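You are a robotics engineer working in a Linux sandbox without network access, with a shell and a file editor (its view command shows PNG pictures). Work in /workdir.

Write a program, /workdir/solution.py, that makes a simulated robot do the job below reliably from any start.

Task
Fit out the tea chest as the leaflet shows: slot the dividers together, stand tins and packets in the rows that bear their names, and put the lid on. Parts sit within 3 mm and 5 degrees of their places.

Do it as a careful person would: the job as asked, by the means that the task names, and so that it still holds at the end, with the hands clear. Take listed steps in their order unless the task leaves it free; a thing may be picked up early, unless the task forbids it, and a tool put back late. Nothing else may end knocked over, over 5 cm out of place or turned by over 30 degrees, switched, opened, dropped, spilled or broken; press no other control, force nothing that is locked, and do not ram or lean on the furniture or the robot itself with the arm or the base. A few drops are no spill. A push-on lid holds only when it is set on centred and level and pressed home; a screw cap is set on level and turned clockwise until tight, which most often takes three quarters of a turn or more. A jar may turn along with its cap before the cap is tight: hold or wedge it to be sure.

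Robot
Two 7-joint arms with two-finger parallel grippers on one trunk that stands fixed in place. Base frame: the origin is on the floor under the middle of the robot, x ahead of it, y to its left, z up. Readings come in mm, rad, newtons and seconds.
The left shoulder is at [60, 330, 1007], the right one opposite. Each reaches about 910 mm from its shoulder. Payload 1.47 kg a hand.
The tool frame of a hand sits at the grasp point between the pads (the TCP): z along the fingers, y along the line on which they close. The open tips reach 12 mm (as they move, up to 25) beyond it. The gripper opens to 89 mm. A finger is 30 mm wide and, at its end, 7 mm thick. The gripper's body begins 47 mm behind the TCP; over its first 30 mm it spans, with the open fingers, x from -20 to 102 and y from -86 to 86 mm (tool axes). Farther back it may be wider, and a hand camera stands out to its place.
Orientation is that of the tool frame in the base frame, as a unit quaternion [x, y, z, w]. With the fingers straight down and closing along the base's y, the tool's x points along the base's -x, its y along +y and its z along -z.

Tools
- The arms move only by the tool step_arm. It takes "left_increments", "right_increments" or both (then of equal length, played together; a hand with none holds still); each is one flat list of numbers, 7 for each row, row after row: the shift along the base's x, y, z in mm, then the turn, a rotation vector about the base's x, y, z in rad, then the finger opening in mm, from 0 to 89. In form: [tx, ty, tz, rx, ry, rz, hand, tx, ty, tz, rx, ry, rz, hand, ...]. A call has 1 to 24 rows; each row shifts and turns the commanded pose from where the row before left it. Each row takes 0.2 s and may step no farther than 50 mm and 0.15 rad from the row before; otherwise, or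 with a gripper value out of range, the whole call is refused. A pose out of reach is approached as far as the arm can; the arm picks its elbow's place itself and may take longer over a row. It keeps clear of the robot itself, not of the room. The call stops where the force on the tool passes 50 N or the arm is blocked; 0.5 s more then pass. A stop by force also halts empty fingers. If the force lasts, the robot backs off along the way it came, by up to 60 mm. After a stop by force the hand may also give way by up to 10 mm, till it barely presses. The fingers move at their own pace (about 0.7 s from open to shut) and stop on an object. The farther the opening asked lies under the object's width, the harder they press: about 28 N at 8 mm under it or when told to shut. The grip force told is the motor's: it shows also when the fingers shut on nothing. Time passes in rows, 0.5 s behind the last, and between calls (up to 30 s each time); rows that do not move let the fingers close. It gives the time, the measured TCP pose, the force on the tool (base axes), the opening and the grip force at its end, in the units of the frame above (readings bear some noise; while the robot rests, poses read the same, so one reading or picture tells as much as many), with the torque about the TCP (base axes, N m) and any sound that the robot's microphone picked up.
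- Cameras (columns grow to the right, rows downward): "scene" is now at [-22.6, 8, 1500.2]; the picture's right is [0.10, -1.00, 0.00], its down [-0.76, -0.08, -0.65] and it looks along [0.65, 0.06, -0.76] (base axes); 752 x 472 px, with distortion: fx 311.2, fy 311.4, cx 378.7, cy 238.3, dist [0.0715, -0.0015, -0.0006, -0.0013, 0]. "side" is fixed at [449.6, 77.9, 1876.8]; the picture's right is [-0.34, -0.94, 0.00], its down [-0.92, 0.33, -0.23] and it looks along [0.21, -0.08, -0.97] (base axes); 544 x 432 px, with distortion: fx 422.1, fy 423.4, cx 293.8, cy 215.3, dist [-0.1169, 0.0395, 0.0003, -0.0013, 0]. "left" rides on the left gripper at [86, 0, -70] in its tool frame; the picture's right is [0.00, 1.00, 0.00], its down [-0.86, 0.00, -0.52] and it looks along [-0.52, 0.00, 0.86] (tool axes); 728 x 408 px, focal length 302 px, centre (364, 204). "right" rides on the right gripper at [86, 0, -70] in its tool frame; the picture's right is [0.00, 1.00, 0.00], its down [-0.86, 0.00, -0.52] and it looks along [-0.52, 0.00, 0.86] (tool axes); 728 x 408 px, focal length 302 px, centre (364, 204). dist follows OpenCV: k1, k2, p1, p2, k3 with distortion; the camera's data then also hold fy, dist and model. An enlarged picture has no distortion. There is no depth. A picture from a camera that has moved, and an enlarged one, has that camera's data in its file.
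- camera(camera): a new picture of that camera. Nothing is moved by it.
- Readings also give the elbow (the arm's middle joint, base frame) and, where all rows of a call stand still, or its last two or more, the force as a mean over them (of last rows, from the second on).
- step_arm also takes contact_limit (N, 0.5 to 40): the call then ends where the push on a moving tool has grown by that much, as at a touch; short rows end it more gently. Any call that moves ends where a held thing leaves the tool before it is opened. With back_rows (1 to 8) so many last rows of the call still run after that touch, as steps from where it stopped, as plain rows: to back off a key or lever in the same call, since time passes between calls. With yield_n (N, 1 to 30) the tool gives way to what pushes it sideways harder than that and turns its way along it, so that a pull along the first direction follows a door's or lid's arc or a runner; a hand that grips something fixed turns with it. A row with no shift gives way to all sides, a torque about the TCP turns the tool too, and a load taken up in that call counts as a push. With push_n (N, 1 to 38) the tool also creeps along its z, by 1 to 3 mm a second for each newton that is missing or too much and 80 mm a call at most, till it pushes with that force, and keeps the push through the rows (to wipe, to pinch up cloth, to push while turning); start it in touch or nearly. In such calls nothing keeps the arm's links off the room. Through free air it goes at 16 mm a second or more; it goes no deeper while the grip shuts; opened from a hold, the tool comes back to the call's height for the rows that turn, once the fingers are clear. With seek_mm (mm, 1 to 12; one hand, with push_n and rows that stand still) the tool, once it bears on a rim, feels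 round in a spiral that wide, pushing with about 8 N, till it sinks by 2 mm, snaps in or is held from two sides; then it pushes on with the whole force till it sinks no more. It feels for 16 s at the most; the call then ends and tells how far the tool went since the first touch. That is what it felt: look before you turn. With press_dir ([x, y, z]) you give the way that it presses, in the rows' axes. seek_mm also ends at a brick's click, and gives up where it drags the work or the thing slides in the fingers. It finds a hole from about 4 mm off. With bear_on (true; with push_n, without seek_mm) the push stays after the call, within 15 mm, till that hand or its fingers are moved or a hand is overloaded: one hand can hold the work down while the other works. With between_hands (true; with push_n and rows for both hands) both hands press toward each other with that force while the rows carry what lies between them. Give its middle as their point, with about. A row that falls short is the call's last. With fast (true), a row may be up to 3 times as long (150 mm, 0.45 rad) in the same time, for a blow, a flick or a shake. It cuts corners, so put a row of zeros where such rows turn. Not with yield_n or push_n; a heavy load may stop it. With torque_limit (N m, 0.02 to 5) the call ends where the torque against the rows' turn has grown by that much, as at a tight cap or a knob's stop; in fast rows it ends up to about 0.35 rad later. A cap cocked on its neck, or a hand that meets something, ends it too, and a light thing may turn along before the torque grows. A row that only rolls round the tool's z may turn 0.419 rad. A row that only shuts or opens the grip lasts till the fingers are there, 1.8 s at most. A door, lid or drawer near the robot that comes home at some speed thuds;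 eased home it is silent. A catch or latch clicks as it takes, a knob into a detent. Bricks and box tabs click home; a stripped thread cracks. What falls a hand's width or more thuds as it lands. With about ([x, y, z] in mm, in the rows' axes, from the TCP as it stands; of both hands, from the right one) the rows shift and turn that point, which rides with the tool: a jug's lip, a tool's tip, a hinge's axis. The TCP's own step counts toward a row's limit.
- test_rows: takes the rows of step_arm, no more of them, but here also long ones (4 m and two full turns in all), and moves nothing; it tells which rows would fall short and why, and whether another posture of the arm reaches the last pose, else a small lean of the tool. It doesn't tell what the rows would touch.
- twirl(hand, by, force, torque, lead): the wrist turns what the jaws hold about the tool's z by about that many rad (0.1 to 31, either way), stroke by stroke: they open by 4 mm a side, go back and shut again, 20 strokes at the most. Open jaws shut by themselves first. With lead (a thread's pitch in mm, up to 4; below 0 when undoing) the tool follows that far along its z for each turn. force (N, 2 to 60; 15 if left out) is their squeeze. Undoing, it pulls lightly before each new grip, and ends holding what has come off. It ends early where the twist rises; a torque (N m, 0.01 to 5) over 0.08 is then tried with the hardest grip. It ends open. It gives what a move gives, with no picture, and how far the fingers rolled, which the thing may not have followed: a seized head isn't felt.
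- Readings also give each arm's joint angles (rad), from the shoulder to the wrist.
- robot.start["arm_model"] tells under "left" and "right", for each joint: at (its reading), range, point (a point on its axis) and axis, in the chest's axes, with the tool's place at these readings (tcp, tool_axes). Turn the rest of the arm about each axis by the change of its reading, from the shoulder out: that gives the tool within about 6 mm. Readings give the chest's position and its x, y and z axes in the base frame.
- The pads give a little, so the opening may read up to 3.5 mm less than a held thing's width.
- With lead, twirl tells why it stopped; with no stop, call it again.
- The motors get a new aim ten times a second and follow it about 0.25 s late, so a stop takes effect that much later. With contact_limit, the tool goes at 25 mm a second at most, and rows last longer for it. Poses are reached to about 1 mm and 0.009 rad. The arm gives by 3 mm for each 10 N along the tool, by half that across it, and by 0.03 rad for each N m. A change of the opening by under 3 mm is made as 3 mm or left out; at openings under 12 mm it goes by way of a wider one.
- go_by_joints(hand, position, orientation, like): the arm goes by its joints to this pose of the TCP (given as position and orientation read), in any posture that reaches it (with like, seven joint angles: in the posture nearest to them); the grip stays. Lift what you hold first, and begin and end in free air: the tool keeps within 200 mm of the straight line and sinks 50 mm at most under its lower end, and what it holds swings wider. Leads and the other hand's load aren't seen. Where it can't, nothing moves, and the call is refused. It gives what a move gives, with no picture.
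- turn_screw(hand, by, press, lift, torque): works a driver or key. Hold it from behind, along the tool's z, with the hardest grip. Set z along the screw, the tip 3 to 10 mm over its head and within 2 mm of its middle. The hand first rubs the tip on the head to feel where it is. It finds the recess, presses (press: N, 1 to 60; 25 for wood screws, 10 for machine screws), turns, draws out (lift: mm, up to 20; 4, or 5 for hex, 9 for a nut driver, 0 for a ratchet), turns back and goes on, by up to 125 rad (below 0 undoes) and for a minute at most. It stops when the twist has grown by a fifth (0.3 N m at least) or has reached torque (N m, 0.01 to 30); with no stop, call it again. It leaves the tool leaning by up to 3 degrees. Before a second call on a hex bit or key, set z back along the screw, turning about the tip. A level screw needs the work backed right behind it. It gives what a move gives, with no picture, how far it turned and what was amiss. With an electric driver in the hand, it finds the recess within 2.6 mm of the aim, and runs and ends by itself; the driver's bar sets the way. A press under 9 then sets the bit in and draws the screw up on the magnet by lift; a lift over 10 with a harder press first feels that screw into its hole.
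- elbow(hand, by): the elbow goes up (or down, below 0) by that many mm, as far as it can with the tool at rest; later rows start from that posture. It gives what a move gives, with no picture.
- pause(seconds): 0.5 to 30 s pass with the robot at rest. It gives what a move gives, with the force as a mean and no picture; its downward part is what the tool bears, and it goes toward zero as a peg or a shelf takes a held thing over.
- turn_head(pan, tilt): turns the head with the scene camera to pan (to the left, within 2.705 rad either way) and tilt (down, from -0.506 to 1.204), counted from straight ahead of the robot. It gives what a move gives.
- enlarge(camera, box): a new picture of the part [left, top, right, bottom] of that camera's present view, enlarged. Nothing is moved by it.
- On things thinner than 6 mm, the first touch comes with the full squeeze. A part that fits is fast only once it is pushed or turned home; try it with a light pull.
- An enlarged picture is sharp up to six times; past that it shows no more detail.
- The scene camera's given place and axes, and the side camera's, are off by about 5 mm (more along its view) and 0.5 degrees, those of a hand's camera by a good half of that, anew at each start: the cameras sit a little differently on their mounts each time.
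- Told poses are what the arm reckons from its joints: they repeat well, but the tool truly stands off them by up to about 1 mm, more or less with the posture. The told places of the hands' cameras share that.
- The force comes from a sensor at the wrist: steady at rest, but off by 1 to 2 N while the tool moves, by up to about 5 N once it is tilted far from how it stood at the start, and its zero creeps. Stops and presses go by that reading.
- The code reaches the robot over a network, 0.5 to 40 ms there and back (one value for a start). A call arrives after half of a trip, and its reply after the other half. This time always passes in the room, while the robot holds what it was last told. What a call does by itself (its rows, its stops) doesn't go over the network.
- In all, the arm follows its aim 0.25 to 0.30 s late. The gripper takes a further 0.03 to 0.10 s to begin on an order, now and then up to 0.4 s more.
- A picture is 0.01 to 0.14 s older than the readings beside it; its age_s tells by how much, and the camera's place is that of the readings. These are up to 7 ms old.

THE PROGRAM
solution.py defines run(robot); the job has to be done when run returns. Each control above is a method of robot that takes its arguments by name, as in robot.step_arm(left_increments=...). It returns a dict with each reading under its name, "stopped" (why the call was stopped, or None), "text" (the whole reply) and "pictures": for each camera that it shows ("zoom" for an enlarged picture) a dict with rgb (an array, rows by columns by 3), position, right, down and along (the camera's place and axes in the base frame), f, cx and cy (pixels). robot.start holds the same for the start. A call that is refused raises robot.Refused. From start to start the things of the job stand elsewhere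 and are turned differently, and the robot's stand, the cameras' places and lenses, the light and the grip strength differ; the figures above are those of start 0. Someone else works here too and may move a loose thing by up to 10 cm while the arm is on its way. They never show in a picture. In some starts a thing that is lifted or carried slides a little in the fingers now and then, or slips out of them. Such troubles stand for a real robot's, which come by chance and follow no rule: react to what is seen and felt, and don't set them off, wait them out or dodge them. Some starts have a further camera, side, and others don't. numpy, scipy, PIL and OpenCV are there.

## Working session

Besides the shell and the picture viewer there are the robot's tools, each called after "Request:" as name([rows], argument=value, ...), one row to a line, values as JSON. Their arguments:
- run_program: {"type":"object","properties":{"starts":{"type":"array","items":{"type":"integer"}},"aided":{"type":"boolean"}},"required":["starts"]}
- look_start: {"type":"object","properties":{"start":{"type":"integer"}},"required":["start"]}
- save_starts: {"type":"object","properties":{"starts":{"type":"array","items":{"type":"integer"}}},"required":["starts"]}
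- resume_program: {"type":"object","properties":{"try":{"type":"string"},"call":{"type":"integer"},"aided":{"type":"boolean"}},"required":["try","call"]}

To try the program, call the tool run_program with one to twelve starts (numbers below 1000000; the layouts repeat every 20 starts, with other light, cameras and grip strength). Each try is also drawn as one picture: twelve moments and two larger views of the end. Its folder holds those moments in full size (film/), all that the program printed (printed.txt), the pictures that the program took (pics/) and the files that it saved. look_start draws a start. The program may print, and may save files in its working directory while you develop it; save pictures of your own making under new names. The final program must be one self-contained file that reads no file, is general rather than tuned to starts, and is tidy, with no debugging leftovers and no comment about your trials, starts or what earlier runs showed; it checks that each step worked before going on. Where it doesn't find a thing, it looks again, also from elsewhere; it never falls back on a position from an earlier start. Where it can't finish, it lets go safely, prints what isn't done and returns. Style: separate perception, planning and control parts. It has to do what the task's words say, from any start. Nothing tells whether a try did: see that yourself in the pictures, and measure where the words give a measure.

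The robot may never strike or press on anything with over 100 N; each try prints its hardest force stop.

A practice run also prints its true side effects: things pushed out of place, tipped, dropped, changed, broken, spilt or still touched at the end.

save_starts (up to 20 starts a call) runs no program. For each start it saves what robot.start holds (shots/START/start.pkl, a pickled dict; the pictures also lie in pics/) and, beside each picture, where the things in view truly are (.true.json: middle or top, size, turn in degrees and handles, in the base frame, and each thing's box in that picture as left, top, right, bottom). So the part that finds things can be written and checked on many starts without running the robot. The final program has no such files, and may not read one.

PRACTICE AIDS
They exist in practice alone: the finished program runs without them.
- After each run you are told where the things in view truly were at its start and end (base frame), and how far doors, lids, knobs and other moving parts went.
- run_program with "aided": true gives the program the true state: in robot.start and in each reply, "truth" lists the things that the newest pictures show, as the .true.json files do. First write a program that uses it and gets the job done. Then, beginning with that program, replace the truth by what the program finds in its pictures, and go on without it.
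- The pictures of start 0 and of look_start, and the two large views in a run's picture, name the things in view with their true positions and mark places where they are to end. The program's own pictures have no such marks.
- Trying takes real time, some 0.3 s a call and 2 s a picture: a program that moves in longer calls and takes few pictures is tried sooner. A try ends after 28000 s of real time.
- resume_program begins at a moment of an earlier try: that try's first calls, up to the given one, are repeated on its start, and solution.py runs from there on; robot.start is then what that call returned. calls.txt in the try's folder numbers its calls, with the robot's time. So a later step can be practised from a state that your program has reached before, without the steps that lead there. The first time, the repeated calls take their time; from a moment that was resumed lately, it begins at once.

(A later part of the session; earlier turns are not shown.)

```bash
cd /workdir; cat src/50_planning.py
```

```text
# ======================================================================================
# Planning: places, reach, grasps and ways
# ======================================================================================

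REACH = 640.0                   # the longest span from shoulder to wrist that is planned for
ELBOW_ROOM = 470.0              # how far to either side a wrist may go
DOWN = np.diag([1.0, -1.0, -1.0])


class Place:
    """Where the leaflet puts a part, in the chest's frame."""

    def __init__(self, shape, position, yaw=0.0):
        self.shape, self.local = shape, level_pose(position, yaw)
        self.attempts = 0

    def goals(self, chest):
        """The poses that fill the place, each with what it costs: words should face the front."""
        step = 180 if self.shape not in GOODS else 15 if self.shape.is_round else 90
        return [(self.pose(chest) @ level_pose((0, 0, 0), degrees * DEG),
                 40.0 * (self.shape in GOODS and degrees != 0)) for degrees in range(0, 360, step)]

    def pose(self, chest):
        return chest.pose @ self.local

    def nearest_goal(self, chest, pose):
        return min((goal for goal, _ in self.goals(chest)), key=lambda goal: length(pose.turn_to(goal)))

    def misfit(self, chest, thing):
        """How far a thing is from this place, as a share of what is allowed."""
        goal = self.nearest_goal(chest, thing.pose)
        turned = angle(goal.z, thing.pose.z) if self.shape.is_round else length(goal.turn_to(thing.pose))
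        return max(length(thing.pose.p - goal.p) / 3, turned / (5 * DEG))


def leaflet(rows):
    """The places in the order in which they are filled."""
    middle = FLOOR + LONG.half[2]
    places = [Place(LONG, (x, 0, middle), np.pi / 2) for x in (-CELL / 2, CELL / 2)]
    places += [Place(SHORT, (0, y, middle)) for y in (-CELL, 0, CELL)]
    places += [Place(shape, (x, ROWS[rows.index(shape)], FLOOR + shape.half[2]))
               for shape in GOODS for x in (CELL, 0, -CELL)]
    return places + [Place(LID, (0, 0, LEDGE))]


def tool_axes(azimuth, lean=0.0, roll=0.0):
    """Fingers down, camera toward an azimuth; leant toward that, then rolled about it (degrees)."""
    return turn(azimuth * DEG * Z) @ turn(roll * DEG * X) @ turn(-lean * DEG * Y) @ DOWN


def bearing(side, tool):
    return heading(tool.p - SHOULDER[side])


def swing_and_azimuth(tool, near):
    """A tool's tilt as a rotation vector, and the azimuth of its camera nearest to a given one."""
    swing = unit(np.cross(-Z, tool.z)) * angle(-Z, tool.z)
    return swing, near + (heading(turn(-swing) @ tool.x) - near + np.pi) % (2 * np.pi) - np.pi


def in_reach(side, tool):
    offset = tool.p - SHOULDER[side]
    along = offset @ tool.z
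    span = np.hypot(along - FLANGE, length(offset - along * tool.z) - 76)
    if span > REACH or abs(tool.p[1] - FLANGE * tool.z[1]) > ELBOW_ROOM:
        return False
    ahead = bearing(side, tool)
    swing, azimuth = swing_and_azimuth(tool, ahead)
    return length(swing) < 56 * DEG and abs(azimuth - ahead) < 150 * DEG


def between(side, start, end, pace, azimuth=None):
    """Poses from start to end, at most a pace apart; the wrist turns within its range."""
    swing_a, azimuth_a = swing_and_azimuth(start, bearing(side, start) if azimuth is None else azimuth)
    swing_b, azimuth_b = swing_and_azimuth(end, bearing(side, end))
    turning = np.hypot(length(swing_b - swing_a), azimuth_b - azimuth_a)
    count = int(np.ceil(max(length(end.p - start.p) / pace, turning / min(0.13, pace / 100), 1e-3)))
    return [Pose(start.p + share * (end.p - start.p), turn(swing_a + share * (swing_b - swing_a))
                 @ turn((azimuth_a + share * (azimuth_b - azimuth_a)) * Z) @ DOWN)
            for share in np.arange(1, count + 1) / count]


@functools.lru_cache(maxsize=None)
def hand_points(opening):
    return np.concatenate([box_surface(box, 7 if box[1, 2] > -20 else 18)[0]
                           for box in hand_blocks(opening)])


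def clearance(points, things, table):
    """The least distance from some points to the table and these things."""
    least = points[:, 2].min() - table
    for thing in things:
        corners = thing.corners
        near = ((points > corners.min(0) - 15) & (points < corners.max(0) + 15)).all(1)
        if near.any():
            least = min(least, thing.distance(points[near]).min())
    return least


class Grasp:
    """A way to hold a thing: the tool in the thing's frame as it closes, and once it holds it."""

    def __init__(self, closing, width, gaps, cost, holding=None):
        self.closing, self.width, self.cost = closing, width, cost
        self.openings = [round(width + gap) for gap in gaps]
        self.holding = holding or closing


def tool_at(tip, axes, opening):
    return Pose(np.asarray(tip) - fingertip(opening) * axes[:, 2], axes)


@functools.lru_cache(maxsize=None)
def goods_grasps(shape):
    """Across the top, with the fingers' lowest corners above the dividers once it is in its cell."""
    width, lowest = 2 * shape.half[0], 2 * LONG.half[2] + 2.5 - shape.half[2]
    grasps = []
    for azimuth in range(-180, 180, 15 if shape.is_round else 90):
        for lean in range(-54, 55, 3):
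            axes = tool_axes(azimuth, lean)
            uphill = axes[:, 0] * np.sign(lean)
            tip = lowest * Z + 15 * uphill[2] * Z + min(abs(lean) / 3, 5) * uphill * (1, 1, 0)
            cost = abs(lean - 6) + 8 * (lean < 0) + abs(azimuth) / 6
            grasps.append(Grasp(tool_at(tip, axes, width), width, (17, 11, 6), cost))
    return grasps


@functools.lru_cache(maxsize=None)
def divider_grasps(shape):
    """A pinch at the middle of the upper edge. Rolled, it tips the divider in its holders."""
    top, thickness = shape.half[2], 2 * shape.half[1]
    grasps = []
    for azimuth, lean, roll in itertools.product((0, 180), (15, 10, 0, 25), range(-40, 41, 2)):
        axes, depth = tool_axes(azimuth, lean, roll), 12 - min(abs(roll) / 10, 3)
        facing_sign = np.sign(axes[1, 2]) or 1.0
        tipped = turn(facing_sign * min(abs(roll), 11) * DEG * X)
        foot = np.array([0, 0.6 * facing_sign * (roll != 0), -top])
        near = foot + tipped @ (0, -facing_sign * thickness / 2, 2 * top - depth)
        far = foot + tipped @ (0, facing_sign * thickness / 2, 2 * top)
        tip = near + axes[:, 1] * ((far - near) @ axes[:, 1]) / 2
        holding = tool_at((0, 0, top - depth), tool_axes(azimuth, lean), thickness)
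        cost = abs(roll) + abs(lean - 14) / 2
        grasps.append(Grasp(tool_at(tip, axes, thickness), thickness, (16, 12, 8), cost, holding))
    return grasps


@functools.lru_cache(maxsize=None)
def lid_grasps(_):
    """By the head of the knob."""
    width = 2 * KNOB[1]
    return [Grasp(tool_at((KNOB[0] - 12) * Z, tool_axes(azimuth, lean), width), width, (27,), abs(lean - 10))
            for azimuth in range(-180, 180, 30) for lean in range(-20, 31, 5)]


def grasps_of(shape):
    return (goods_grasps if shape in GOODS else divider_grasps if shape in DIVIDERS else lid_grasps)(shape)


def all_round_grasps(thing):
    """Across any two opposite faces of a tin or packet, however it lies."""
    shape = thing.shape
    sides = [turn(azimuth * DEG * Z) for azimuth in range(0, 360, 20 if shape.is_round else 90)]
    ends = [turn(side * np.pi / 2 * X) for side in (-1, 1)]
    for frame, lean in itertools.product(sides + ends, range(0, 360, 9)):
        axes, by_ends = frame @ tool_axes(0, lean), abs(frame[2, 1]) > 0.5
        width = 2 * shape.half[2 if by_ends else 0]
        _, slant, pointing = (thing.pose.R @ axes)[2]
        for depth in (8, -2, -10) if pointing < -0.55 else ():
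            # On a tin's round side the pads have to cover a part of the line where it is widest.
            if by_ends or not shape.is_round or (5 - depth) * abs(np.tan(lean * DEG)) < 12:
                cost = 40 * (1 + pointing) + 60 * abs(slant) + 8 - depth
                yield Grasp(tool_at(depth * axes[:, 2], axes, width), width, (17, 11, 6), cost)


@functools.lru_cache(maxsize=None)
def edge_grasps(shape):
    """Across the width of a divider that lies flat, with room for the other hand at its middle."""
    half_length, half_thickness, half_width = shape.half
    pinches = np.concatenate([grasp.holding(hand_points(22)) for grasp in divider_grasps(shape) if grasp.cost < 1])
    grasps = []
    for x, face, azimuth, lean in itertools.product((-110, -85, -52, 52, 85, 110), (-1, 1), (0, 180), range(-40, 41, 8)):
        frame = turn(face * np.pi / 2 * X)
        for roll, depth in itertools.product((0, -8, 8, -16, 16, -24, 24), (-0.9, 3, 7, 11)):
            axes = tool_axes(azimuth, lean, roll)
            corner, side = 15 * np.sign(axes[2, 0].round(3)) * axes[:, 0], half_width * abs(axes[2, 1])
            tool = tool_at(frame @ (corner + (x, 0, side - half_thickness - depth)), frame @ axes, 2 * half_width)
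            if abs(x) < half_length - 8 and 2 * side < depth + 3:
                grasps.append(Grasp(tool, 2 * half_width, (16, 10), 2 * abs(lean) + 3 * abs(roll) - 3 * depth))
    near = pinches[pinches[:, 2] < 110]
    return [grasp for grasp in grasps if block_distance(hand_blocks(44), grasp.closing.local(near)).min() > 4]


class Transfer:
    """A planned move of a thing: which arm, how it holds it, and where it takes it."""

    def __init__(self, thing, side, grasp, opening, goal, cost):
        self.thing, self.side, self.grasp, self.opening = thing, side, grasp, opening
        self.goal, self.cost = goal, cost
        self.place = None               # the place that the goal fills, if any

    @property
    def tool(self):
        return self.thing.pose @ self.grasp.closing


def hover_over(thing, tool, opening):
    """The tool raised, and drawn back as it points, till the fingers are over the thing."""
    way = unit(Z - (thing.shape in DIVIDERS) * tool.z * 3)
    lowest = tool(hand_points(opening))[:, 2].min()
    return tool + way * (thing.corners[:, 2].max() + 8 - lowest) / way[2]


def free_opening(world, thing, side, grasp):
    """The widest opening with which the hand gets round a thing untouched, or None."""
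    tool, others = thing.pose @ grasp.closing, world.besides(thing)
    for opening in grasp.openings:
        hover = hover_over(thing, tool, opening)
        poses = [tool.toward(hover, share) for share in (0, 0.5, 1)]
        if in_reach(side, hover) and all(
                clearance(pose(hand_points(opening)), others, world.table) > 2 for pose in poses):
            return opening
    return None


def wrist_turn(side, tool):
    """How far the hand's camera is turned from the way the arm points."""
    ahead = bearing(side, tool)
    return abs(swing_and_azimuth(tool, ahead)[1] - ahead)


def plan_transfer(world, thing, grasps, goals_for, sides=tuple(SIDES)):
    """The best way to bring a thing to a goal, or None. goals_for(side, grasp) lists (pose, cost)."""
    options = []
    for grasp, side in itertools.product(grasps, sides):
        tool = thing.pose @ grasp.closing
        if in_reach(side, tool):
            cost = grasp.cost + 2 * wrist_turn(side, tool)
            cost += 20 * (side != ("right" if thing.shape in GOODS else "left"))
            cost += 15 * sum(length(tool.p - miss.p) < 8 and length(tool.turn_to(miss)) < 10 * DEG
                             for miss in world.misses)
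            options += [(cost + extra, side, grasp, goal) for goal, extra in goals_for(side, grasp)]
    openings, others = {}, world.besides(thing)
    for cost, side, grasp, goal in sorted(options, key=lambda option: option[0]):
        tool = goal @ grasp.holding
        if openings.get((side, grasp), 0) is None or not (in_reach(side, tool) and in_reach(side, tool + 60 * Z)):
            continue
        if (side, grasp) not in openings:
            openings[side, grasp] = free_opening(world, thing, side, grasp)
        if openings[side, grasp] and clearance(tool(hand_points(grasp.openings[-1])), others, world.table) > 1.5:
            return Transfer(thing, side, grasp, openings[side, grasp], goal, cost)
    return None


def plan_placing(world, things, places, sides=tuple(SIDES)):
    """The best transfer of one of these things to one of these places, or None."""
    plans = []
    for thing, place in itertools.product(things, places):
        if thing.shape is not place.shape or thing.pose.z[2] < (0.8 if thing.shape in GOODS else 0.55):
            continue
        loose = [other for other in world.besides(thing) if other.shape in KIT and not other.seated]
        if clearance(place.pose(world.chest)(thing.shape.core), loose, -np.inf) < 10:
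            continue
        goals = [(goal, cost + 2 * length(thing.pose.turn_to(goal))) for goal, cost in place.goals(world.chest)]
        plan = plan_transfer(world, thing, grasps_of(thing.shape), lambda *_: goals, sides)
        if plan:
            plan.place = place
            plans.append(plan)
    return min(plans, key=lambda plan: plan.cost + length(plan.thing.pose.p - plan.goal.p) / 30, default=None)


def plan_righting(world, thing):
    """Set a tin or packet on a free spot: upright, or else lying with its top toward the arm."""
    others = [other for other in world.besides(thing) if other.shape is not HOLDER]
    rooms = [(min(other.distance(home.pose.p[None])[0] for other in others), home.pose.p)
             for home in world.homes if home.shape in GOODS]
    spots = sorted(((p[0] / 20 - min(room, 70), *p[:2]) for room, p in rooms if room > 40))[:4]

    def goals_for(side, grasp):
        tool = grasp.holding
        first = Z if abs(tool.y[2]) < 0.5 else X
        for up in (sign * axis for sign in (-1, 1) for axis in (first, np.cross(tool.y, first))):
            if up[2] < -0.5 or up @ tool.z > -0.58:
                continue
            for azimuth, (spot_cost, x, y) in itertools.product(range(-120, 121, 30), spots):
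                R = turn(azimuth * DEG * Z) @ axes_from(up, tool.x).T
                height = thing.shape.half[2 if up[2] > 0.5 else 0]
                goal = Pose((x, y, world.table + height), R)
                cost = 40 * (1 + up @ tool.z) + abs(azimuth) / 15 + spot_cost / 3
                if up[2] > 0.5:
                    yield goal, cost
                elif length(goal.p - thing.pose.p) > 30:
                    yield goal, cost + 150 + 60 * angle(goal.z, (SHOULDER[side] - goal.p) * (1, 1, 0))

    return plan_transfer(world, thing, all_round_grasps(thing), goals_for)


def plan_handing_over(world, thing):
    """Take a fallen divider by its edges and hold it aslant, its top edge toward the other hand."""
    meeting = world.chest.pose.p + (-70, 0, 135)

    def goals_for(side, grasp):
        for yaw, half_turn in itertools.product((0, -25, 25), (0, np.pi)):
            goal = Pose(meeting, turn(yaw * DEG * Z) @ turn(SIDES[side] * np.pi / 4 * X) @ turn(half_turn * Z))
            yield goal, abs(yaw) / 3 + 8 * wrist_turn(side, goal @ grasp.holding)

    return plan_transfer(world, thing, edge_grasps(thing.shape), goals_for)


def plan_rescue(world, thing):
    """A transfer after which a thing that can't go to its place at once is better placed for it."""
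    if thing.shape is not LID:
        return (plan_righting if thing.shape in GOODS else plan_handing_over)(world, thing)
    poses = [home.pose.turned(yaw * Z) for home in world.homes if home.shape is LID for yaw in (0, np.pi)]
    goals = [(pose, 20 * length(thing.pose.turn_to(pose))) for pose in poses]
    return plan_transfer(world, thing, lid_grasps(LID), lambda *_: goals)


def way_over(side, start, end, points, things, table, margin):
    """Corners of a way up, across and down that keeps points of the tool frame clear."""
    lowest = min(start.p[2], end.p[2])
    for height in np.arange(lowest, lowest + 240, 4):
        corners = [pose + max(height - pose.p[2], 0) * Z for pose in (start, end)]
        poses = [corners[0], *between(side, *corners, 14)[:-1]]
        if all(clearance(pose(points), things, table) > margin for pose in poses):
            break
    return [*corners, end]
```

```bash
cd /workdir; cat src/60_control.py src/65_lookout.py
```

```text
# ======================================================================================
# Control: the arms and the cameras
# ======================================================================================

class Trouble(Exception):
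    """A step did not go as planned; the scene has to be looked at anew."""


class Arm:
    """One arm, with the thing that it holds."""

    def __init__(self, rig, side):
        self.rig, self.side = rig, side
        self.aim = min(self.opening, 88.0)
        self.load = self.in_hand = None # the thing that it holds, and its pose in the tool's frame
        self.width = self.origin = None # how wide that is between the fingers, and where it lay
        self.zero = np.zeros(3)         # the force reading with nothing touched
        self.lead = np.zeros(3)         # how far nudges have put the aim ahead of the tool
        self.home = Pose((430, 420 * SIDES[side], 1000), tool_axes(0, 10))

    def reading(self, name):
        return self.rig.readings[f"{self.side}_{name}"]

    @property
    def pose(self):
        return Pose(self.reading("position"), Rotation.from_quat(self.reading("orientation")).as_matrix())

    @property
    def opening(self):
        return float(self.reading("opening"))

    @property
    def force(self):
        return np.array(self.reading("wrist_force")) - self.zero

    @property
    def solids(self):
        return arm_solids(self.side, self.pose, self.opening, np.array(self.reading("elbow")))

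    def tare(self):
        self.zero = np.array(self.reading("wrist_force"))

    def take(self, thing, in_hand):
        self.load, self.in_hand = thing, in_hand
        thing.pose, thing.held = self.pose @ in_hand, True

    def forget_load(self):
        if self.load:
            self.load.held, self.load = False, None

    def tool_for(self, pose):
        """The tool's pose that puts the held thing at this pose."""
        return pose @ self.in_hand.inverse()

    def send(self, steps, touch=None):
        """Play steps (shift, turn). With touch (N), stop at a touch and return whether one came."""
        limit = {} if touch is None else {"contact_limit": touch}
        for first in range(0, len(steps), 24):
            rows = [float(v) for step in steps[first:first + 24] for v in (*step, self.aim)]
            reply = self.rig.call("step_arm", **{f"{self.side}_increments": rows}, **limit)
            stopped = reply["stopped"]
            if self.load:
                self.load.pose = self.pose @ self.in_hand
                if self.opening < self.width - 4 or "left the tool" in (stopped or ""):
                    name = self.load.shape.name
                    self.forget_load()
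                    raise Trouble(f"the {name} slipped out of the fingers")
            if "out of reach" in reply["text"]:
                raise Trouble(f"the {self.side} arm fell short")
            if stopped and touch is None:
                raise Trouble(f"the {self.side} arm stopped: {stopped}")
            if stopped:
                return True
        return False

    def move(self, *corners, pace=40.0, touch=None):
        """Go through these poses in straight lines, pausing at each."""
        here, steps = self.pose, []
        azimuth = bearing(self.side, here) + SIDES[self.side] * self.reading("joint angles")[6]
        for corner in corners:
            if steps and length(corner.p - here.p) < 0.5 and length(here.turn_to(corner)) < 0.005:
                continue
            steps += [np.zeros(6)] * bool(steps)
            for pose in between(self.side, here, corner, pace, azimuth):
                steps.append(np.r_[pose.p - here.p, here.turn_to(pose)])
                here = pose
            azimuth = None
        steps[0][:3] -= self.lead
        self.lead = np.zeros(3)
        touched = self.send(steps, touch)
        if not touched and length(self.pose.p - here.p) > 12:
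            raise Trouble(f"the {self.side} arm fell short")
        return touched

    def settle(self, target, tries=3):
        """Correct the last bit, which the joints' friction holds back."""
        for _ in range(tries):
            if length(self.pose.p - target.p) < 0.7 and length(self.pose.turn_to(target)) < 0.007:
                break
            self.move(target, pace=10)

    def nudge(self, shift, turning=(0, 0, 0), rows=1):
        """Shift and turn the arm's aim, wherever the tool itself stands."""
        aim = self.pose.p + self.lead + shift
        self.send([np.r_[shift, turning] / rows] * rows)
        self.lead = aim - self.pose.p

    def touch_down(self, depth):
        """Lower the tool till it bears lightly on something, and tell whether it does."""
        self.tare()
        lowest = self.pose + -depth * Z
        for _ in range(4):
            self.move(lowest, pace=2.5, touch=5)
            self.nudge(-2 * Z)
            if self.force[2] > 2:
                return True
        return False

    def grip(self, opening):
        self.aim = float(np.clip(opening, 0, 88))
        self.send([np.zeros(6)])

    def let_go(self, opening):
        self.forget_load()
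        self.grip(opening)

    def swing(self, pose):
        """Go through free air by the joints, into a posture with the elbow up."""
        try:
            self.rig.call("go_by_joints", hand=self.side, position=pose.p.tolist(),
                          orientation=Rotation.from_matrix(pose.R).as_quat().tolist(),
                          like=[0.0, -0.4, 0.0, 2.3, 0.0, 0.9, 0.0])
        except Trouble:
            pass
        self.lead = np.zeros(3)
        if length(self.pose.p - pose.p) > 20 or length(self.pose.turn_to(pose)) > 0.1:
            self.move(pose)


class Rig:
    """The robot: its latest readings, its arms and its cameras."""

    def __init__(self, robot):
        self.robot, self.readings = robot, dict(robot.start)
        self.arms = {side: Arm(self, side) for side in SIDES}
        self.mounts = {"scene": Mount((5, 5, 10), 0.6), **{side: Mount((3, 3, 6), 0.35) for side in SIDES}}
        self.head = None

    def call(self, name, **arguments):
        try:
            reply = getattr(self.robot, name)(**arguments)
        except self.robot.Refused as refusal:
            raise Trouble(f"{name} was refused: {refusal}") from None
        self.readings.update(reply)
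        return reply

    def other(self, arm):
        return next(other for other in self.arms.values() if other is not arm)

    def as_view(self, camera, picture):
        return View(picture, self.mounts[camera], [s for arm in self.arms.values() for s in arm.solids])

    def turn_head(self, pan, tilt):
        self.call("turn_head", pan=pan, tilt=tilt)
        self.head = self.as_view("scene", self.call("camera", camera="scene")["pictures"]["scene"])

    def view(self, side):
        return self.as_view(side, self.call("camera", camera=side)["pictures"][side])

    def enlarge(self, camera, low, high, size):
        """A view that takes in these pixels of a camera's picture, as large as is sharp."""
        half = size * np.clip(((high - low) / size).max(), 1 / 6, 1) / 2
        middle = np.clip((low + high) / 2, half, size - half)
        box = [int(round(v)) for v in (*(middle - half), *(middle + half))]
        return self.as_view(camera, self.call("enlarge", camera=camera, box=box)["pictures"]["zoom"])

    def zoom(self, camera, points):
        """A view that takes in these points."""
        if camera == "scene":
            pixels, size = self.head.project(points), self.head.size
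        else:
            seen, size = (self.arms[camera].pose @ EYE).local(points), np.array([728, 408])
            pixels = size / 2 + 302 * seen[:, :2] / np.maximum(seen[:, 2:], 1)
        return self.enlarge(camera, pixels.min(0) - 6, pixels.max(0) + 6, size)

# ======================================================================================
# Looking: which pictures to take, to keep the world up to date
# ======================================================================================

class Lookout:
    def __init__(self, rig):
        self.rig, self.world = rig, None
        self.aheads = itertools.cycle((-10, 35, -70))

    def find_chest(self):
        for pan, tilt in ((0.0, 0.8), (0.4, 0.8), (-0.4, 0.8), (0.0, 1.1), (0.0, 0.5)):
            self.rig.turn_head(pan, tilt)
            size = self.rig.head.size
            for share in (0.25, 0.15):
                chest = find_chest(self.rig.enlarge("scene", size * (0.5 - share), size * (0.5 + share), size))
                if chest:
                    return chest
        raise Trouble("the chest was not found")

    def feel_table(self, arm):
        """The height of the table, from a light touch on the floor of the chest."""
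        chest, start = self.world.chest.pose, arm.pose
        arm.aim = 0.0
        arm.move(tool_at(chest.p + (FLOOR + 22) * Z, tool_axes(0), 0))
        if arm.touch_down(42):
            self.world.table = arm.pose((0, 0, fingertip(arm.opening)))[2] - FLOOR
        arm.move(start)

    def begin(self):
        """Find the chest, and bring all cameras to agree on where it is."""
        for _ in range(3):
            self.world = World(self.find_chest())
            chest = self.world.chest
            views = [self.rig.zoom("scene", chest.corners)]
            for side, sign in SIDES.items():
                arm = self.rig.arms[side]
                arm.move(Pose(chest.pose.p + (-30, 10 * sign, 172), tool_axes(0, 15)))
                views.append(self.rig.view(side))
                if side == "left":
                    self.feel_table(arm)
                arm.move(Pose(chest.pose.p + (-50, 75 * sign, 155), tool_axes(-83 * sign, 25)))
                views.append(self.rig.view(side))
                arm.move(arm.home)
                arm.swing(arm.home)
            if len({view.mount for view in self.world.calibrate(views)}) == len(self.rig.mounts):
                self.world.read_rows(views[0])
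                return
        raise Trouble("the cameras do not agree on the chest")

    def tiles(self, *asides):
        """Scene views of patches of the table, so far to the left of the chest."""
        patch = np.array(list(itertools.product((-130, 180), (-165, 165), (0, 50))))
        return [self.rig.zoom("scene", self.world.chest.pose.p + aside * Y + patch) for aside in asides]

    def views_from_above(self):
        """The table from the hands' cameras, from somewhere else each time."""
        views, ahead = [], next(self.aheads)
        for side, asides in (("left", (300, 60)), ("right", (-330, -120))):
            arm = self.rig.arms[side]
            for aside in asides:
                arm.swing(Pose(self.world.chest.pose.p + (ahead, aside, 215), tool_axes(0, 30)))
                views.append(self.rig.view(side))
            arm.swing(arm.home)
        self.world.align(views)
        return views

    def survey(self, first=False):
        """Check every known part against new pictures, and look for those that are missing."""
        world, views = self.world, self.tiles(0, 300, -300)
        uncovered = world.uncovered()
        if not world.track_chest(views) and uncovered:
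            world.move_chest(self.find_chest().pose)
            views = self.tiles(0, 300, -300)
            world.track_chest(views)
        for thing in [t for t in world.things if t.shape in KIT and not t.seated]:
            if uncovered or not world.in_chest(thing):
                world.confirm(views, thing)
        for shape in KIT if first else ():
            world.find(views, shape, any_way_up=False)
        if world.missing():
            views += self.views_from_above() + self.tiles(440, -440)
            for shape in KIT:
                world.find(views, shape, any_way_up=True)

    def look_at(self, arm, thing):
        """Make sure of a resting thing with the hand's camera."""
        world, views = self.world, [self.rig.view(arm.side)]
        inside = world.in_chest(thing) and world.track_chest(views)
        turning = 3 if thing.shape in GOODS else 0.7
        if world.track(views, world.resting_guess(thing, 2, turning), inside) < SEEN:
            raise Trouble(f"the {thing.shape.name} is not where it was")
        if thing.shape in GOODS:
            thing.pose = thing.pose.turned((word_turn(views[0], thing) or 0) * thing.pose.z)

    def views_of_work(self, arm, thing, helper=None):
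        """The thing and the chest from the hand, and for large things from afar as well."""
        world, views = self.world, [self.rig.view(arm.side)]
        seen = world.track_chest(views)
        for camera in ("scene", helper.side) if helper else ():
            view = self.rig.zoom(camera, np.concatenate([thing.corners, world.chest.corners]))
            sighted = world.sight_chest(view)
            if sighted:
                world.register(view, sighted)
                view.slack.sigma = Slack(1.2, 0.08).sigma
                views.append(view)
        if not seen and len(views) == 1:
            raise Trouble("the chest is not where it was")
        return views

    def measure_load(self, arm, helper=None):
        """Measure how the held thing sits in the fingers, and where the chest is from it."""
        thing, tool = arm.load, arm.pose
        views = self.views_of_work(arm, thing, helper)
        askew = 1.5 if thing.shape is LID else 0.7
        for scale in (1, 3):
            guess = Guess(thing, scale * np.array([2, 0.4, 2]), scale * np.array([askew, 3, askew]),
                          tool.R, tool((0, 0, 18)))
            if self.world.track(views, guess, anchored=True) >= SEEN:
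                rolled = word_turn(views[0], thing) if thing.shape.is_round else None
                if rolled and np.cos(rolled) > np.cos(20 * DEG):
                    thing.pose = thing.pose.turned(rolled * thing.pose.z)
                arm.take(thing, tool.inverse() @ thing.pose)
                return
        raise Trouble(f"the {thing.shape.name} is not seen in the hand")

    def check_placed(self, arm, thing, helper=None):
        views = self.views_of_work(arm, thing, helper)
        if self.world.track(views, self.world.resting_guess(thing, 1.5, 1.5), anchored=True) < SEEN:
            raise Trouble(f"the {thing.shape.name} is not where it was let go")

    def check_lid(self, arm, lid, helper):
        """The lid hides the chest, but it sinks to the ledge only where the chest is under it."""
        views = [self.rig.view(arm.side), *(self.rig.zoom(camera, lid.corners) for camera in ("scene", helper.side))]
        for view in views[1:]:
            view.slack.sigma = Slack(1.2, 0.08).sigma
        seat = lid.pose
        if self.world.track(views, Guess(lid, 2, 0.7)) < SEEN:
            raise Trouble("the lid is not where it was let go")
        if self.world.level(lid):
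            lid.pose, lid.seated = seat, True
```

```bash
cd /workdir; cat src/70_skills.py src/80_job.py; cat dev/shim.py
```

```text
# ======================================================================================
# Skills: taking, carrying and placing
# ======================================================================================

class Hands:
    def __init__(self, rig, lookout):
        self.rig, self.lookout, self.world = rig, lookout, lookout.world

    def travel(self, arm, end):
        """Go up, across and down to a pose, clear of all things."""
        points, margin, pace = hand_points(round(max(arm.aim, arm.opening))), 14, 45
        if arm.load:
            points = np.concatenate([points, arm.in_hand(arm.load.shape.points[:500])])
            margin, pace = 9 + 6 * (arm.load.shape is LONG), 25
        things = self.world.besides(arm.load)
        arm.move(*way_over(arm.side, arm.pose, end, points, things, self.world.table, margin), pace=pace)

    def park(self, arm):
        """Lift a hand clear of everything and take it home."""
        if length(arm.pose.p - arm.home.p) > 5:
            height = arm.pose.p[2] - self.world.table
            clear = arm.pose + max(0, 90 - height) * Z
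            way = Z + 0.5 * unit((SHOULDER[arm.side] - clear.p) * (1, 1, 0))
            arm.move(clear, clear + max(0, 180 - max(height, 90)) * way)
            arm.swing(arm.home)

    def post(self, arm):
        """Where a hand's camera sees the chest from the side."""
        sign = SIDES[arm.side]
        return Pose(self.world.chest.pose.p + (-30, 290 * sign, 190), tool_axes(90 * sign, -20))

    def at_post(self, arm):
        return length(arm.pose.p - self.post(arm).p) < 15

    def post_helper(self, arm):
        helper = self.rig.other(arm)
        if not self.at_post(helper):
            helper.aim = 88.0
            self.travel(helper, self.post(helper))
        return helper

    def approach(self, plan):
        """Hover over a thing and look at it. Tells whether the plan still fits."""
        arm, planned = self.rig.arms[plan.side], plan.tool
        other = self.rig.other(arm)
        if not other.load and not (plan.thing.shape in DIVIDERS and self.at_post(other)):
            self.park(other)
        arm.aim = float(plan.opening)
        self.world.misses.append(planned)
        self.travel(arm, hover_over(plan.thing, planned, plan.opening))
        self.lookout.look_at(arm, plan.thing)
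        self.world.misses.pop()
        return length(plan.tool.p - planned.p) < 3 and length(planned.turn_to(plan.tool)) < 5 * DEG

    def take(self, plan):
        """Close the fingers on a thing. Gives the arm."""
        arm, thing, tool = self.rig.arms[plan.side], plan.thing, plan.tool
        arm.width, arm.origin = plan.grasp.width, thing.pose
        self.world.misses.append(tool)
        arm.settle(hover_over(thing, tool, plan.opening), 1)
        if arm.move(tool, pace=5, touch=7):
            raise Trouble(f"the fingers met something at the {thing.shape.name}")
        arm.settle(tool, 1)
        arm.tare()
        arm.grip(arm.width - 14)
        if not arm.width - 3.5 < arm.opening < arm.width + 6:
            arm.grip(plan.opening)
            raise Trouble(f"the fingers missed the {thing.shape.name}")
        self.world.misses.pop()
        arm.take(thing, (arm.pose.inverse() @ tool) @ plan.grasp.holding.inverse())
        return arm

    def hand_over(self, giver, goal, places):
        """Pass a divider to the other hand. Gives the transfer that takes it on to a place."""
        thing = giver.load
        self.travel(giver, giver.tool_for(goal))
        for _ in range(3):
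            plan = plan_placing(self.world, [thing], places, [self.rig.other(giver).side])
            if not plan:
                raise Trouble(f"the other hand can't take the {thing.shape.name}")
            if self.approach(plan):
                break
        self.take(plan)
        giver.load = None
        giver.grip(giver.width + 16)
        giver.move(giver.pose + -35 * giver.pose.z, pace=12)
        return plan

    def draw_out(self, arm):
        """Draw a divider out of its holders, giving way to them."""
        start = arm.pose.p[2]
        for _ in range(16):
            self.feel(arm, (1.5 if arm.force[2] < -1.5 else 4) * Z)
            if arm.pose.p[2] - start > 13:
                return
            if arm.force[2] < -14:
                break
        arm.nudge(-arm.lead)
        self.leave(arm, 20)
        raise Trouble("the divider is stuck")

    def stand(self, arm, place, goal):
        """Stand a tin or packet in its cell."""
        thing = arm.load
        self.travel(arm, arm.tool_for(goal) + 38 * Z)
        self.lookout.measure_load(arm)
        seat = place.nearest_goal(self.world.chest, goal)
        target = arm.tool_for(seat)
        arm.move(target + 34 * Z, target + 5 * Z, pace=12)
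        arm.settle(target + 5 * Z, 2)
        arm.move(target + -3 * Z, pace=2, touch=4)
        self.leave(arm, arm.width + 7)
        thing.pose = seat
        self.lookout.check_placed(arm, thing)

    def leave(self, arm, opening):
        thing = arm.load
        arm.let_go(opening)
        arm.move(hover_over(thing, arm.pose, round(opening)) + 4 * Z, pace=12)

    @staticmethod
    def feel(arm, shift=(0, 0, 0), turning=(0, 0, 0), lean=(0, 0, 0)):
        """A small step that also gives way sideways, till the tool leans with the given force."""
        push = (arm.force + lean) * (1, 1, 0)
        give = np.clip(0.4 * (push - np.clip(push, -0.4, 0.4)), -1.2, 1.2)
        arm.nudge(shift + give, turning, rows=1 + int(length(shift) / 2))

    def enter(self, arm, seat):
        """Get both ends of a divider inside the walls: dip one, lay it to its wall, then level."""
        half_length, _, half_height = arm.load.shape.half
        out = seat.x * (np.sign(arm.pose.x @ seat.x) or 1)
        corner = seat.p + half_length * out - half_height * Z
        tilt, dip = 9.5 / (2 * half_length) * np.cross(Z, out), 5.0
        entry = arm.tool_for(seat.turned(tilt, corner) + ((RIM - FLOOR - dip) * Z - 1.6 * out))
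        arm.move(entry + (dip + 5) * Z, pace=8)
        arm.settle(entry + (dip + 5) * Z)
        arm.tare()
        for _ in range(3):
            arm.nudge(-(dip + 5) / 3 * Z, rows=2)
            if arm.force[2] > 2:
                return False
        lean = 2.0 * out
        for _ in range(10):
            if arm.force @ out < -1.2:
                break
            self.feel(arm, lean=lean)
        touch = corner + (RIM - FLOOR) * Z
        for _ in range(4):
            self.feel(arm, arm.pose.turned(-tilt / 4, touch).p - arm.pose.p, -tilt / 4, lean)
            for _ in range(3):
                if arm.force @ out < -0.8 and arm.force[2] < 2:
                    break
                self.feel(arm, lean=1.5 * lean)
        arm.nudge(0.5 * (arm.force @ out) * out - 0.5 * out)
        return True

    def push_home(self, arm, seat):
        """Lower a divider to its seat, working it to and fro where its slots catch."""
        sweeps = itertools.chain(*([side * 3.5 * seat.x] * 4 for side in (-1, 1, -1, 1)))
        for _ in range(45):
            height, push = arm.load.pose.p[2] - seat.p[2], arm.force[2]
            if height < 5 and push > 8:
                return True
            if height < 5 or push < 3.5:
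                self.feel(arm, -np.clip(3 - 0.4 * push, 1.2, 3) * Z)
                continue
            lean = next(sweeps, None)
            if lean is None:
                return False
            self.feel(arm, 0.3 * (push - 4.5) * Z, lean=lean * -np.sign(arm.pose.x @ seat.x))
        return False

    def slot_in(self, arm, place, goal):
        """Slot a divider into the chest."""
        thing, helper = arm.load, self.post_helper(arm)
        self.travel(arm, arm.tool_for(goal) + 46 * Z)
        for _ in range(4):
            self.lookout.measure_load(arm, helper)
            seat = place.nearest_goal(self.world.chest, goal)
            if self.enter(arm, seat) and self.push_home(arm, seat):
                self.leave(arm, 20)
                thing.pose = seat
                self.lookout.check_placed(arm, thing, helper)
                return
            arm.move(arm.pose + (seat.p[2] + 46 - thing.pose.p[2]) * Z, pace=6)
        raise Trouble(f"the {thing.shape.name} does not go in")

    def cover(self, arm, place, goal):
        """Put the lid on and press it home."""
        thing, helper = arm.load, self.post_helper(arm)
        self.travel(arm, arm.tool_for(goal) + 56 * Z)
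        for _ in range(4):
            for height in (30, 24):
                self.lookout.measure_load(arm, helper)
                seat = place.nearest_goal(self.world.chest, goal)
                target = arm.tool_for(seat)
                arm.move(target + max(thing.pose.p[2] - seat.p[2], height) * Z, target + height * Z, pace=8)
            arm.settle(target + height * Z)
            arm.tare()
            for _ in range(20):
                self.feel(arm, -(3 if arm.force[2] < 3 else 2) * Z)
                if arm.force[2] > 14:
                    break
            if thing.pose.p[2] - seat.p[2] < 2.5:
                self.leave(arm, 54)
                thing.pose = seat
                self.lookout.check_lid(arm, thing, helper)
                return
            arm.move(arm.pose + (seat.p[2] + 32 - thing.pose.p[2]) * Z, pace=6)
        raise Trouble("the lid does not go on")

    def put_down(self, arm, goal=None):
        """Set the held thing down gently at a pose, or else right below the hand."""
        if goal:
            self.travel(arm, arm.tool_for(goal) + 14 * Z)
        arm.touch_down(arm.load.corners[:, 2].min() - self.world.table + 8)
        self.leave(arm, arm.width + 8)

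# ======================================================================================
# The job
# ======================================================================================

# The share of the allowed error up to which a part is left be, by the attempts at its place.
GOOD_ENOUGH = (0.65, 0.72, 0.8, 0.9, 1.0)
MOST_STEPS = 100
MOST_TROUBLES = 10              # in a row


class Job:
    def __init__(self, robot):
        self.rig = Rig(robot)
        self.lookout = Lookout(self.rig)
        self.world = self.hands = None
        self.places = []
        self.in_doubt = None            # the thing at which a step has not come to its end

    def occupant(self, place):
        allowed = GOOD_ENOUGH[min(place.attempts, len(GOOD_ENOUGH) - 1)]
        return next((thing for thing in self.world.of_kind(place.shape)
                     if not thing.held and place.misfit(self.world.chest, thing) < allowed), None)

    def due_places(self):
        """The open places of the leaflet's first unfinished step."""
        places = [place for place in self.places if not self.occupant(place)]
        return [place for place in places
                if place.shape is places[0].shape or {place.shape, places[0].shape} <= set(GOODS)]

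    def loose_things(self):
        """The things that the due places are waiting for."""
        placed, wanted = [self.occupant(place) for place in self.places], [p.shape for p in self.due_places()]
        return [thing for thing in self.world.things if thing.shape in wanted and thing not in placed]

    def note_seated(self):
        for place in self.places:
            thing = self.occupant(place)
            if thing and thing.shape in DIVIDERS:
                thing.pose, thing.seated = place.nearest_goal(self.world.chest, thing.pose), True

    def begin(self):
        for arm in self.rig.arms.values():
            arm.swing(arm.home)
        self.lookout.begin()
        self.world, self.hands = self.lookout.world, Hands(self.rig, self.lookout)
        self.places = leaflet(self.world.rows)
        self.lookout.survey(first=True)
        self.world.note_layout()

    def clear_hands(self):
        """Empty the hands and take them out of the way. Dividers can't go back into their holders."""
        for arm in self.rig.arms.values():
            if arm.load:
                origin, arm.origin = arm.origin, None
                self.hands.put_down(arm, None if arm.load.shape in DIVIDERS else origin)
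            self.hands.park(arm)

    def step_back(self):
        self.clear_hands()
        self.world.forget(self.in_doubt)
        self.in_doubt = None
        self.lookout.survey()

    def next_transfer(self):
        """First what lies in the chest or on other things; then what stands ready; then the rest."""
        world, places = self.world, self.due_places()
        loose = sorted(self.loose_things(), key=lambda thing: -thing.pose.p[2])
        ready = [thing for thing in loose if not world.astray(thing)]
        urgent = [thing for thing in loose if world.in_chest(thing) or thing.pose.p[2] > world.table + 34]

        def plan_for(thing):
            at_once = thing.shape is not LID and plan_placing(world, [thing], places)
            return at_once or plan_rescue(world, thing)

        plans = itertools.chain(map(plan_for, urgent), (plan_placing(world, ready, [place]) for place in places),
                                (plan_for(thing) for thing in loose if thing not in urgent))
        plan = next(filter(None, plans), None)
        if not plan:
            raise Trouble(f"no {places[0].shape.name} is at hand")
        return plan

    def advance(self):
        """Choose a thing, make sure of it from near by, and move it."""
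        for tries_left in (3, 2, 1, 0):
            plan = self.next_transfer()
            self.in_doubt = plan.thing
            fits = self.hands.approach(plan)
            if plan.thing not in self.loose_things():
                break
            if fits or not tries_left:
                self.carry_out(plan)
                break
        self.in_doubt = None

    def carry_out(self, plan):
        thing, arm = plan.thing, self.hands.take(plan)
        if thing.shape in DIVIDERS:
            self.hands.draw_out(arm)
            if not plan.place:
                plan = self.hands.hand_over(arm, plan.goal, self.due_places())
        if plan.place:
            skill = (self.hands.stand if thing.shape in GOODS else
                     self.hands.slot_in if thing.shape in DIVIDERS else self.hands.cover)
            skill(self.rig.arms[plan.side], plan.place, plan.goal)
            plan.place.attempts += 1
        else:
            self.hands.put_down(arm, plan.goal)
            thing.pose = plan.goal
            self.lookout.look_at(arm, thing)
            self.hands.park(arm)

    def work(self):
        """Step by step, with a look at everything after each trouble and before the lid goes on."""
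        self.begin()
        surveyed, troubled, troubles = True, False, 0
        for _ in range(MOST_STEPS):
            self.note_seated()
            due = self.due_places()
            if not (due or troubled) or troubles >= MOST_TROUBLES:
                break
            try:
                if troubled or (due[0].shape is LID and not surveyed):
                    self.step_back()
                    surveyed, troubled = True, False
                else:
                    surveyed = False
                    self.advance()
                    troubles = 0
            except Trouble as trouble:
                print(f"Looking again: {trouble}.")
                troubled, troubles = True, troubles + 1
        self.clear_hands()


def run(robot):
    job = Job(robot)
    try:
        job.work()
    except Trouble as trouble:
        print(f"Stopped: {trouble}.")
    left = [place.shape.name for place in job.places if not job.occupant(place)]
    if job.places and not left:
        print("The tea chest is fitted out.")
    else:
        print(f"Not in place: {', '.join(left) or 'any of the parts'}.")

# ---- development shim: records every call and reply ----
import pickle as _pk, time as _tm, traceback as _tb
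np.set_printoptions(precision=1, suppress=True, linewidth=220)
_out = None; _rec = None; _job = None
def _P(*a):
    if _out: print(f'[{len(_rec.log) - 1}]', *a, file=_out, flush=True)
class _Rec:
    def __init__(s, robot):
        s._r = robot; s.start = robot.start; s.Refused = robot.Refused; s.log = [('start', {}, {k: v for k, v in robot.start.items() if k != 'pictures'})]; s.truth = robot.start.get('truth'); s.t = 0
    def __getattr__(s, name):
        f = getattr(s._r, name)
        def call(**kw):
            try: r = f(**kw)
            except s.Refused as e:
                s.log.append((name, kw, 'REFUSED ' + str(e))); _P('REFUSED', name, e); raise
            s.truth = r.get('truth', s.truth); s.t = r.get('time_s', s.t)
            q = dict(r)
            if q.get('pictures'):
                q['pictures'] = {k: dict(v, rgb=None) for k, v in q['pictures'].items()}
            if _job and _job.lookout.world:
                w = _job.lookout.world
                q['state'] = dict(things=[(t.shape.name, t.pose.p.copy(), t.pose.R.copy(), t.held, t.seated) for t in w.things], mounts={k: m.value.copy() for k, m in _job.rig.mounts.items()}, table=w.table, gains={k: m.gains.tolist() for k, m in _job.rig.mounts.items()}, homes=[(t.shape.name, t.pose.p.tolist(), t.pose.R.tolist()) for t in w.homes])
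            s.log.append((name, kw, q)); return r
        return call
def _truth(thing):
    c = [t for t in _rec.truth or [] if t['name'] == thing.shape.name]
    if not c: return ''
    t = min(c, key=lambda t: length(t['centre'] - thing.pose.p))
    return f"| true-est {t['centre'] - thing.pose.p} yaw {t['yaw']} tilt {t['tilt']}" if length(t['centre'] - thing.pose.p) < 60 else '| no truth near'
def _pp(p):
    return f'{p.p} yaw {heading(p.x) / DEG:.1f} up {np.arcsin(np.clip(p.z[:2], -1, 1)) / DEG}' + ('' if p.z[2] > .7 else f' Z {p.z[2]:.2f}')
def _wrap(cls, name, before=None, after=None):
    if not hasattr(cls, name): return
    raw = cls.__dict__[name]; static = isinstance(raw, staticmethod); f = raw.__func__ if static else raw
    def g(*a, **k):
        if before: before(*a, **k)
        try: r = f(*a, **k)
        except Trouble as e:
            if not getattr(e, 'told', 0): e.told = 1; _P('TROUBLE', e)
            raise
        if after: after(r, *a, **k)
        return r
    setattr(cls, name, staticmethod(g) if static else g)
_wrap(World, 'track', after=lambda r, w, views, guess, *a, **k: _P(f'  track {guess.thing.shape.name[:6]} n{len(views)} {r:.2f} {_pp(guess.thing.pose)} d {guess.value[:3]} {guess.value[3:] / DEG}', _truth(guess.thing)))
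_wrap(World, 'calibrate', after=lambda r, w, views: _P('calibrate', len(r), _pp(w.chest.pose), [(v.mount.value[:3], v.mount.value[3:] * 1e3) for v in views[::2]]))
_wrap(Arm, 'send', after=lambda r, arm, steps, *a, **k: _P(f'    {arm.side[0]} t{_rec.t:.0f} n{len(steps)} {np.sum(steps, 0)[:3]} -> {arm.pose.p} F {arm.force} op {arm.opening}', 'TOUCH' * bool(r), (f'load {_pp(arm.load.pose)} {_truth(arm.load)}') if arm.load else ''))
_wrap(Job, 'next_transfer', after=lambda r, j: _P('PLAN', r.thing.shape.name, _pp(r.thing.pose), r.side, f'cost {r.cost:.0f} w {r.grasp.width} op {r.opening} toolz {r.tool.z * 100} ->', 'place' if r.place else 'rescue', _pp(r.goal), f'cpu {_tm.process_time():.0f}'))
_wrap(Job, 'carry_out', after=lambda r, j, plan: _P('FILLED', plan.thing.shape.name, 'misfit', round(min(place.misfit(j.world.chest, plan.thing) for place in j.places if place.shape is plan.thing.shape), 2)))
_wrap(World, 'find', before=lambda w, *a, **k: setattr(w, '_n', len(w.things)), after=lambda r, w, views, shape, any_way_up: [_P('FOUND', t.shape.name, _pp(t.pose), _truth(t)) for t in w.things[w._n:] if any_way_up])
for _n in ('enter', 'push_home', 'approach', 'put_down'):
    _wrap(Hands, _n, after=lambda r, *a, _n=_n, **k: _P(_n, r))
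_wrap(Lookout, 'survey', before=lambda *a, **k: _P('SURVEY'), after=lambda r, l, *a, **k: _P('SURVEYED missing', [s.name for s in l.world.missing()], f'cpu {_tm.process_time():.0f}'))
def _setjob(r, j, robot):
    global _job; _job = j
_wrap(Job, '__init__', after=_setjob)
_RESUME = None
def _resume(job):
    st, readings = _RESUME; shapes = {s.name: s for s in (CHEST, HOLDER, *KIT)}; things = []
    for n, p, R, held, seated in st['things']:
        things.append(Thing(shapes[n], Pose(p, R))); things[-1].seated = seated
    w = World(things[0]); w.things = things; w.table = st['table']; w.rows = GOODS; w.homes = [Thing(shapes[n], Pose(p, R)) for n, p, R in st['homes']]
    for k, m in job.rig.mounts.items(): m.value = np.array(st['mounts'][k]); m.gains = np.float32(st['gains'].get(k, (1, 1, 1)))
    job.lookout.world = job.world = w; job.hands = Hands(job.rig, job.lookout); job.places = leaflet(w.rows)
    job.rig.turn_head(0.0, 0.8)
    for place in job.places[:5]:
        t = job.occupant(place)
        if t: t.pose, t.seated = place.nearest_goal(w.chest, t.pose), True
    if _THEN: exec(_THEN, globals(), locals())
_run = run
def run(robot):
    global _out, _rec
    _rec = _Rec(robot)
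    if _RESUME: _rec.start = {**_RESUME[1], **robot.start}; Job.begin = _resume
    _out = open('notes.txt', 'w')
    try: _run(_rec)
    except BaseException: print(_tb.format_exc()[-1500:])
    finally:
        _pk.dump(_rec.log, open('log.pkl', 'wb')); print('calls', len(_rec.log), 'pics', sum(l[0] in ('camera', 'enlarge') for l in _rec.log), 'cpu', round(_tm.process_time()), 'sim', _rec.t)
```

```bash
cd /workdir; cat > dev/e7.py <<'E'

# ---- experiment: dividers and lid only ----
_leaflet = leaflet
def leaflet(rows):
    places = _leaflet(rows); return places[:5] + places[-1:]
MOST_TROUBLES = 5
E
./mkd 0 0.4 0.8 9; cat dev/e7.py >> solution.py; python3 -c "import solution"; cat ev; cat nt; ls runs | tail -5
```

```text
2172 solution.py
#!/bin/bash
# ev RUN [lines after]: events round the troubles
grep -E "PLAN|DROPPED|TROUBLE|FOUND|FILLED|SURVEYED|REFUSED" $(ls -d /workdir/runs/$1* | awk "{print length, \$0}" | sort -n | head -1 | cut -d" " -f2)/notes.txt | grep -v "on purpose" | grep -v "missing \[\]" | sed 's/true-est//; s/  */ /g; s/\[ /[/g; s/ cpu [0-9]*//; s/\.[0-9]\([] ]\)/\1/g; s/\.\([] ]\)/\1/g' | cut -c1-190 | awk -v n=${2:-4} '/DROPPED|TROUBLE|FOUND|rescue|missing/{p=n} p>0{print; p--}'
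#!/bin/bash
# nt run from to : notes between call numbers
awk -v a=$2 -v b=$3 '{n=$1; gsub(/[\[\]]/,"",n); if(n+0>=a && n+0<=b) print}' $(ls -d /workdir/runs/$1* | awk "{print length, \$0}" | sort -n | head -1 | cut -d" " -f2)/notes.txt | sed 's/load //; s/true-est//; s/  */ /g; s/\[ /[/g' | cut -c1-200
014_start113
015_start111
015_start114
015_start115
015_start116
```

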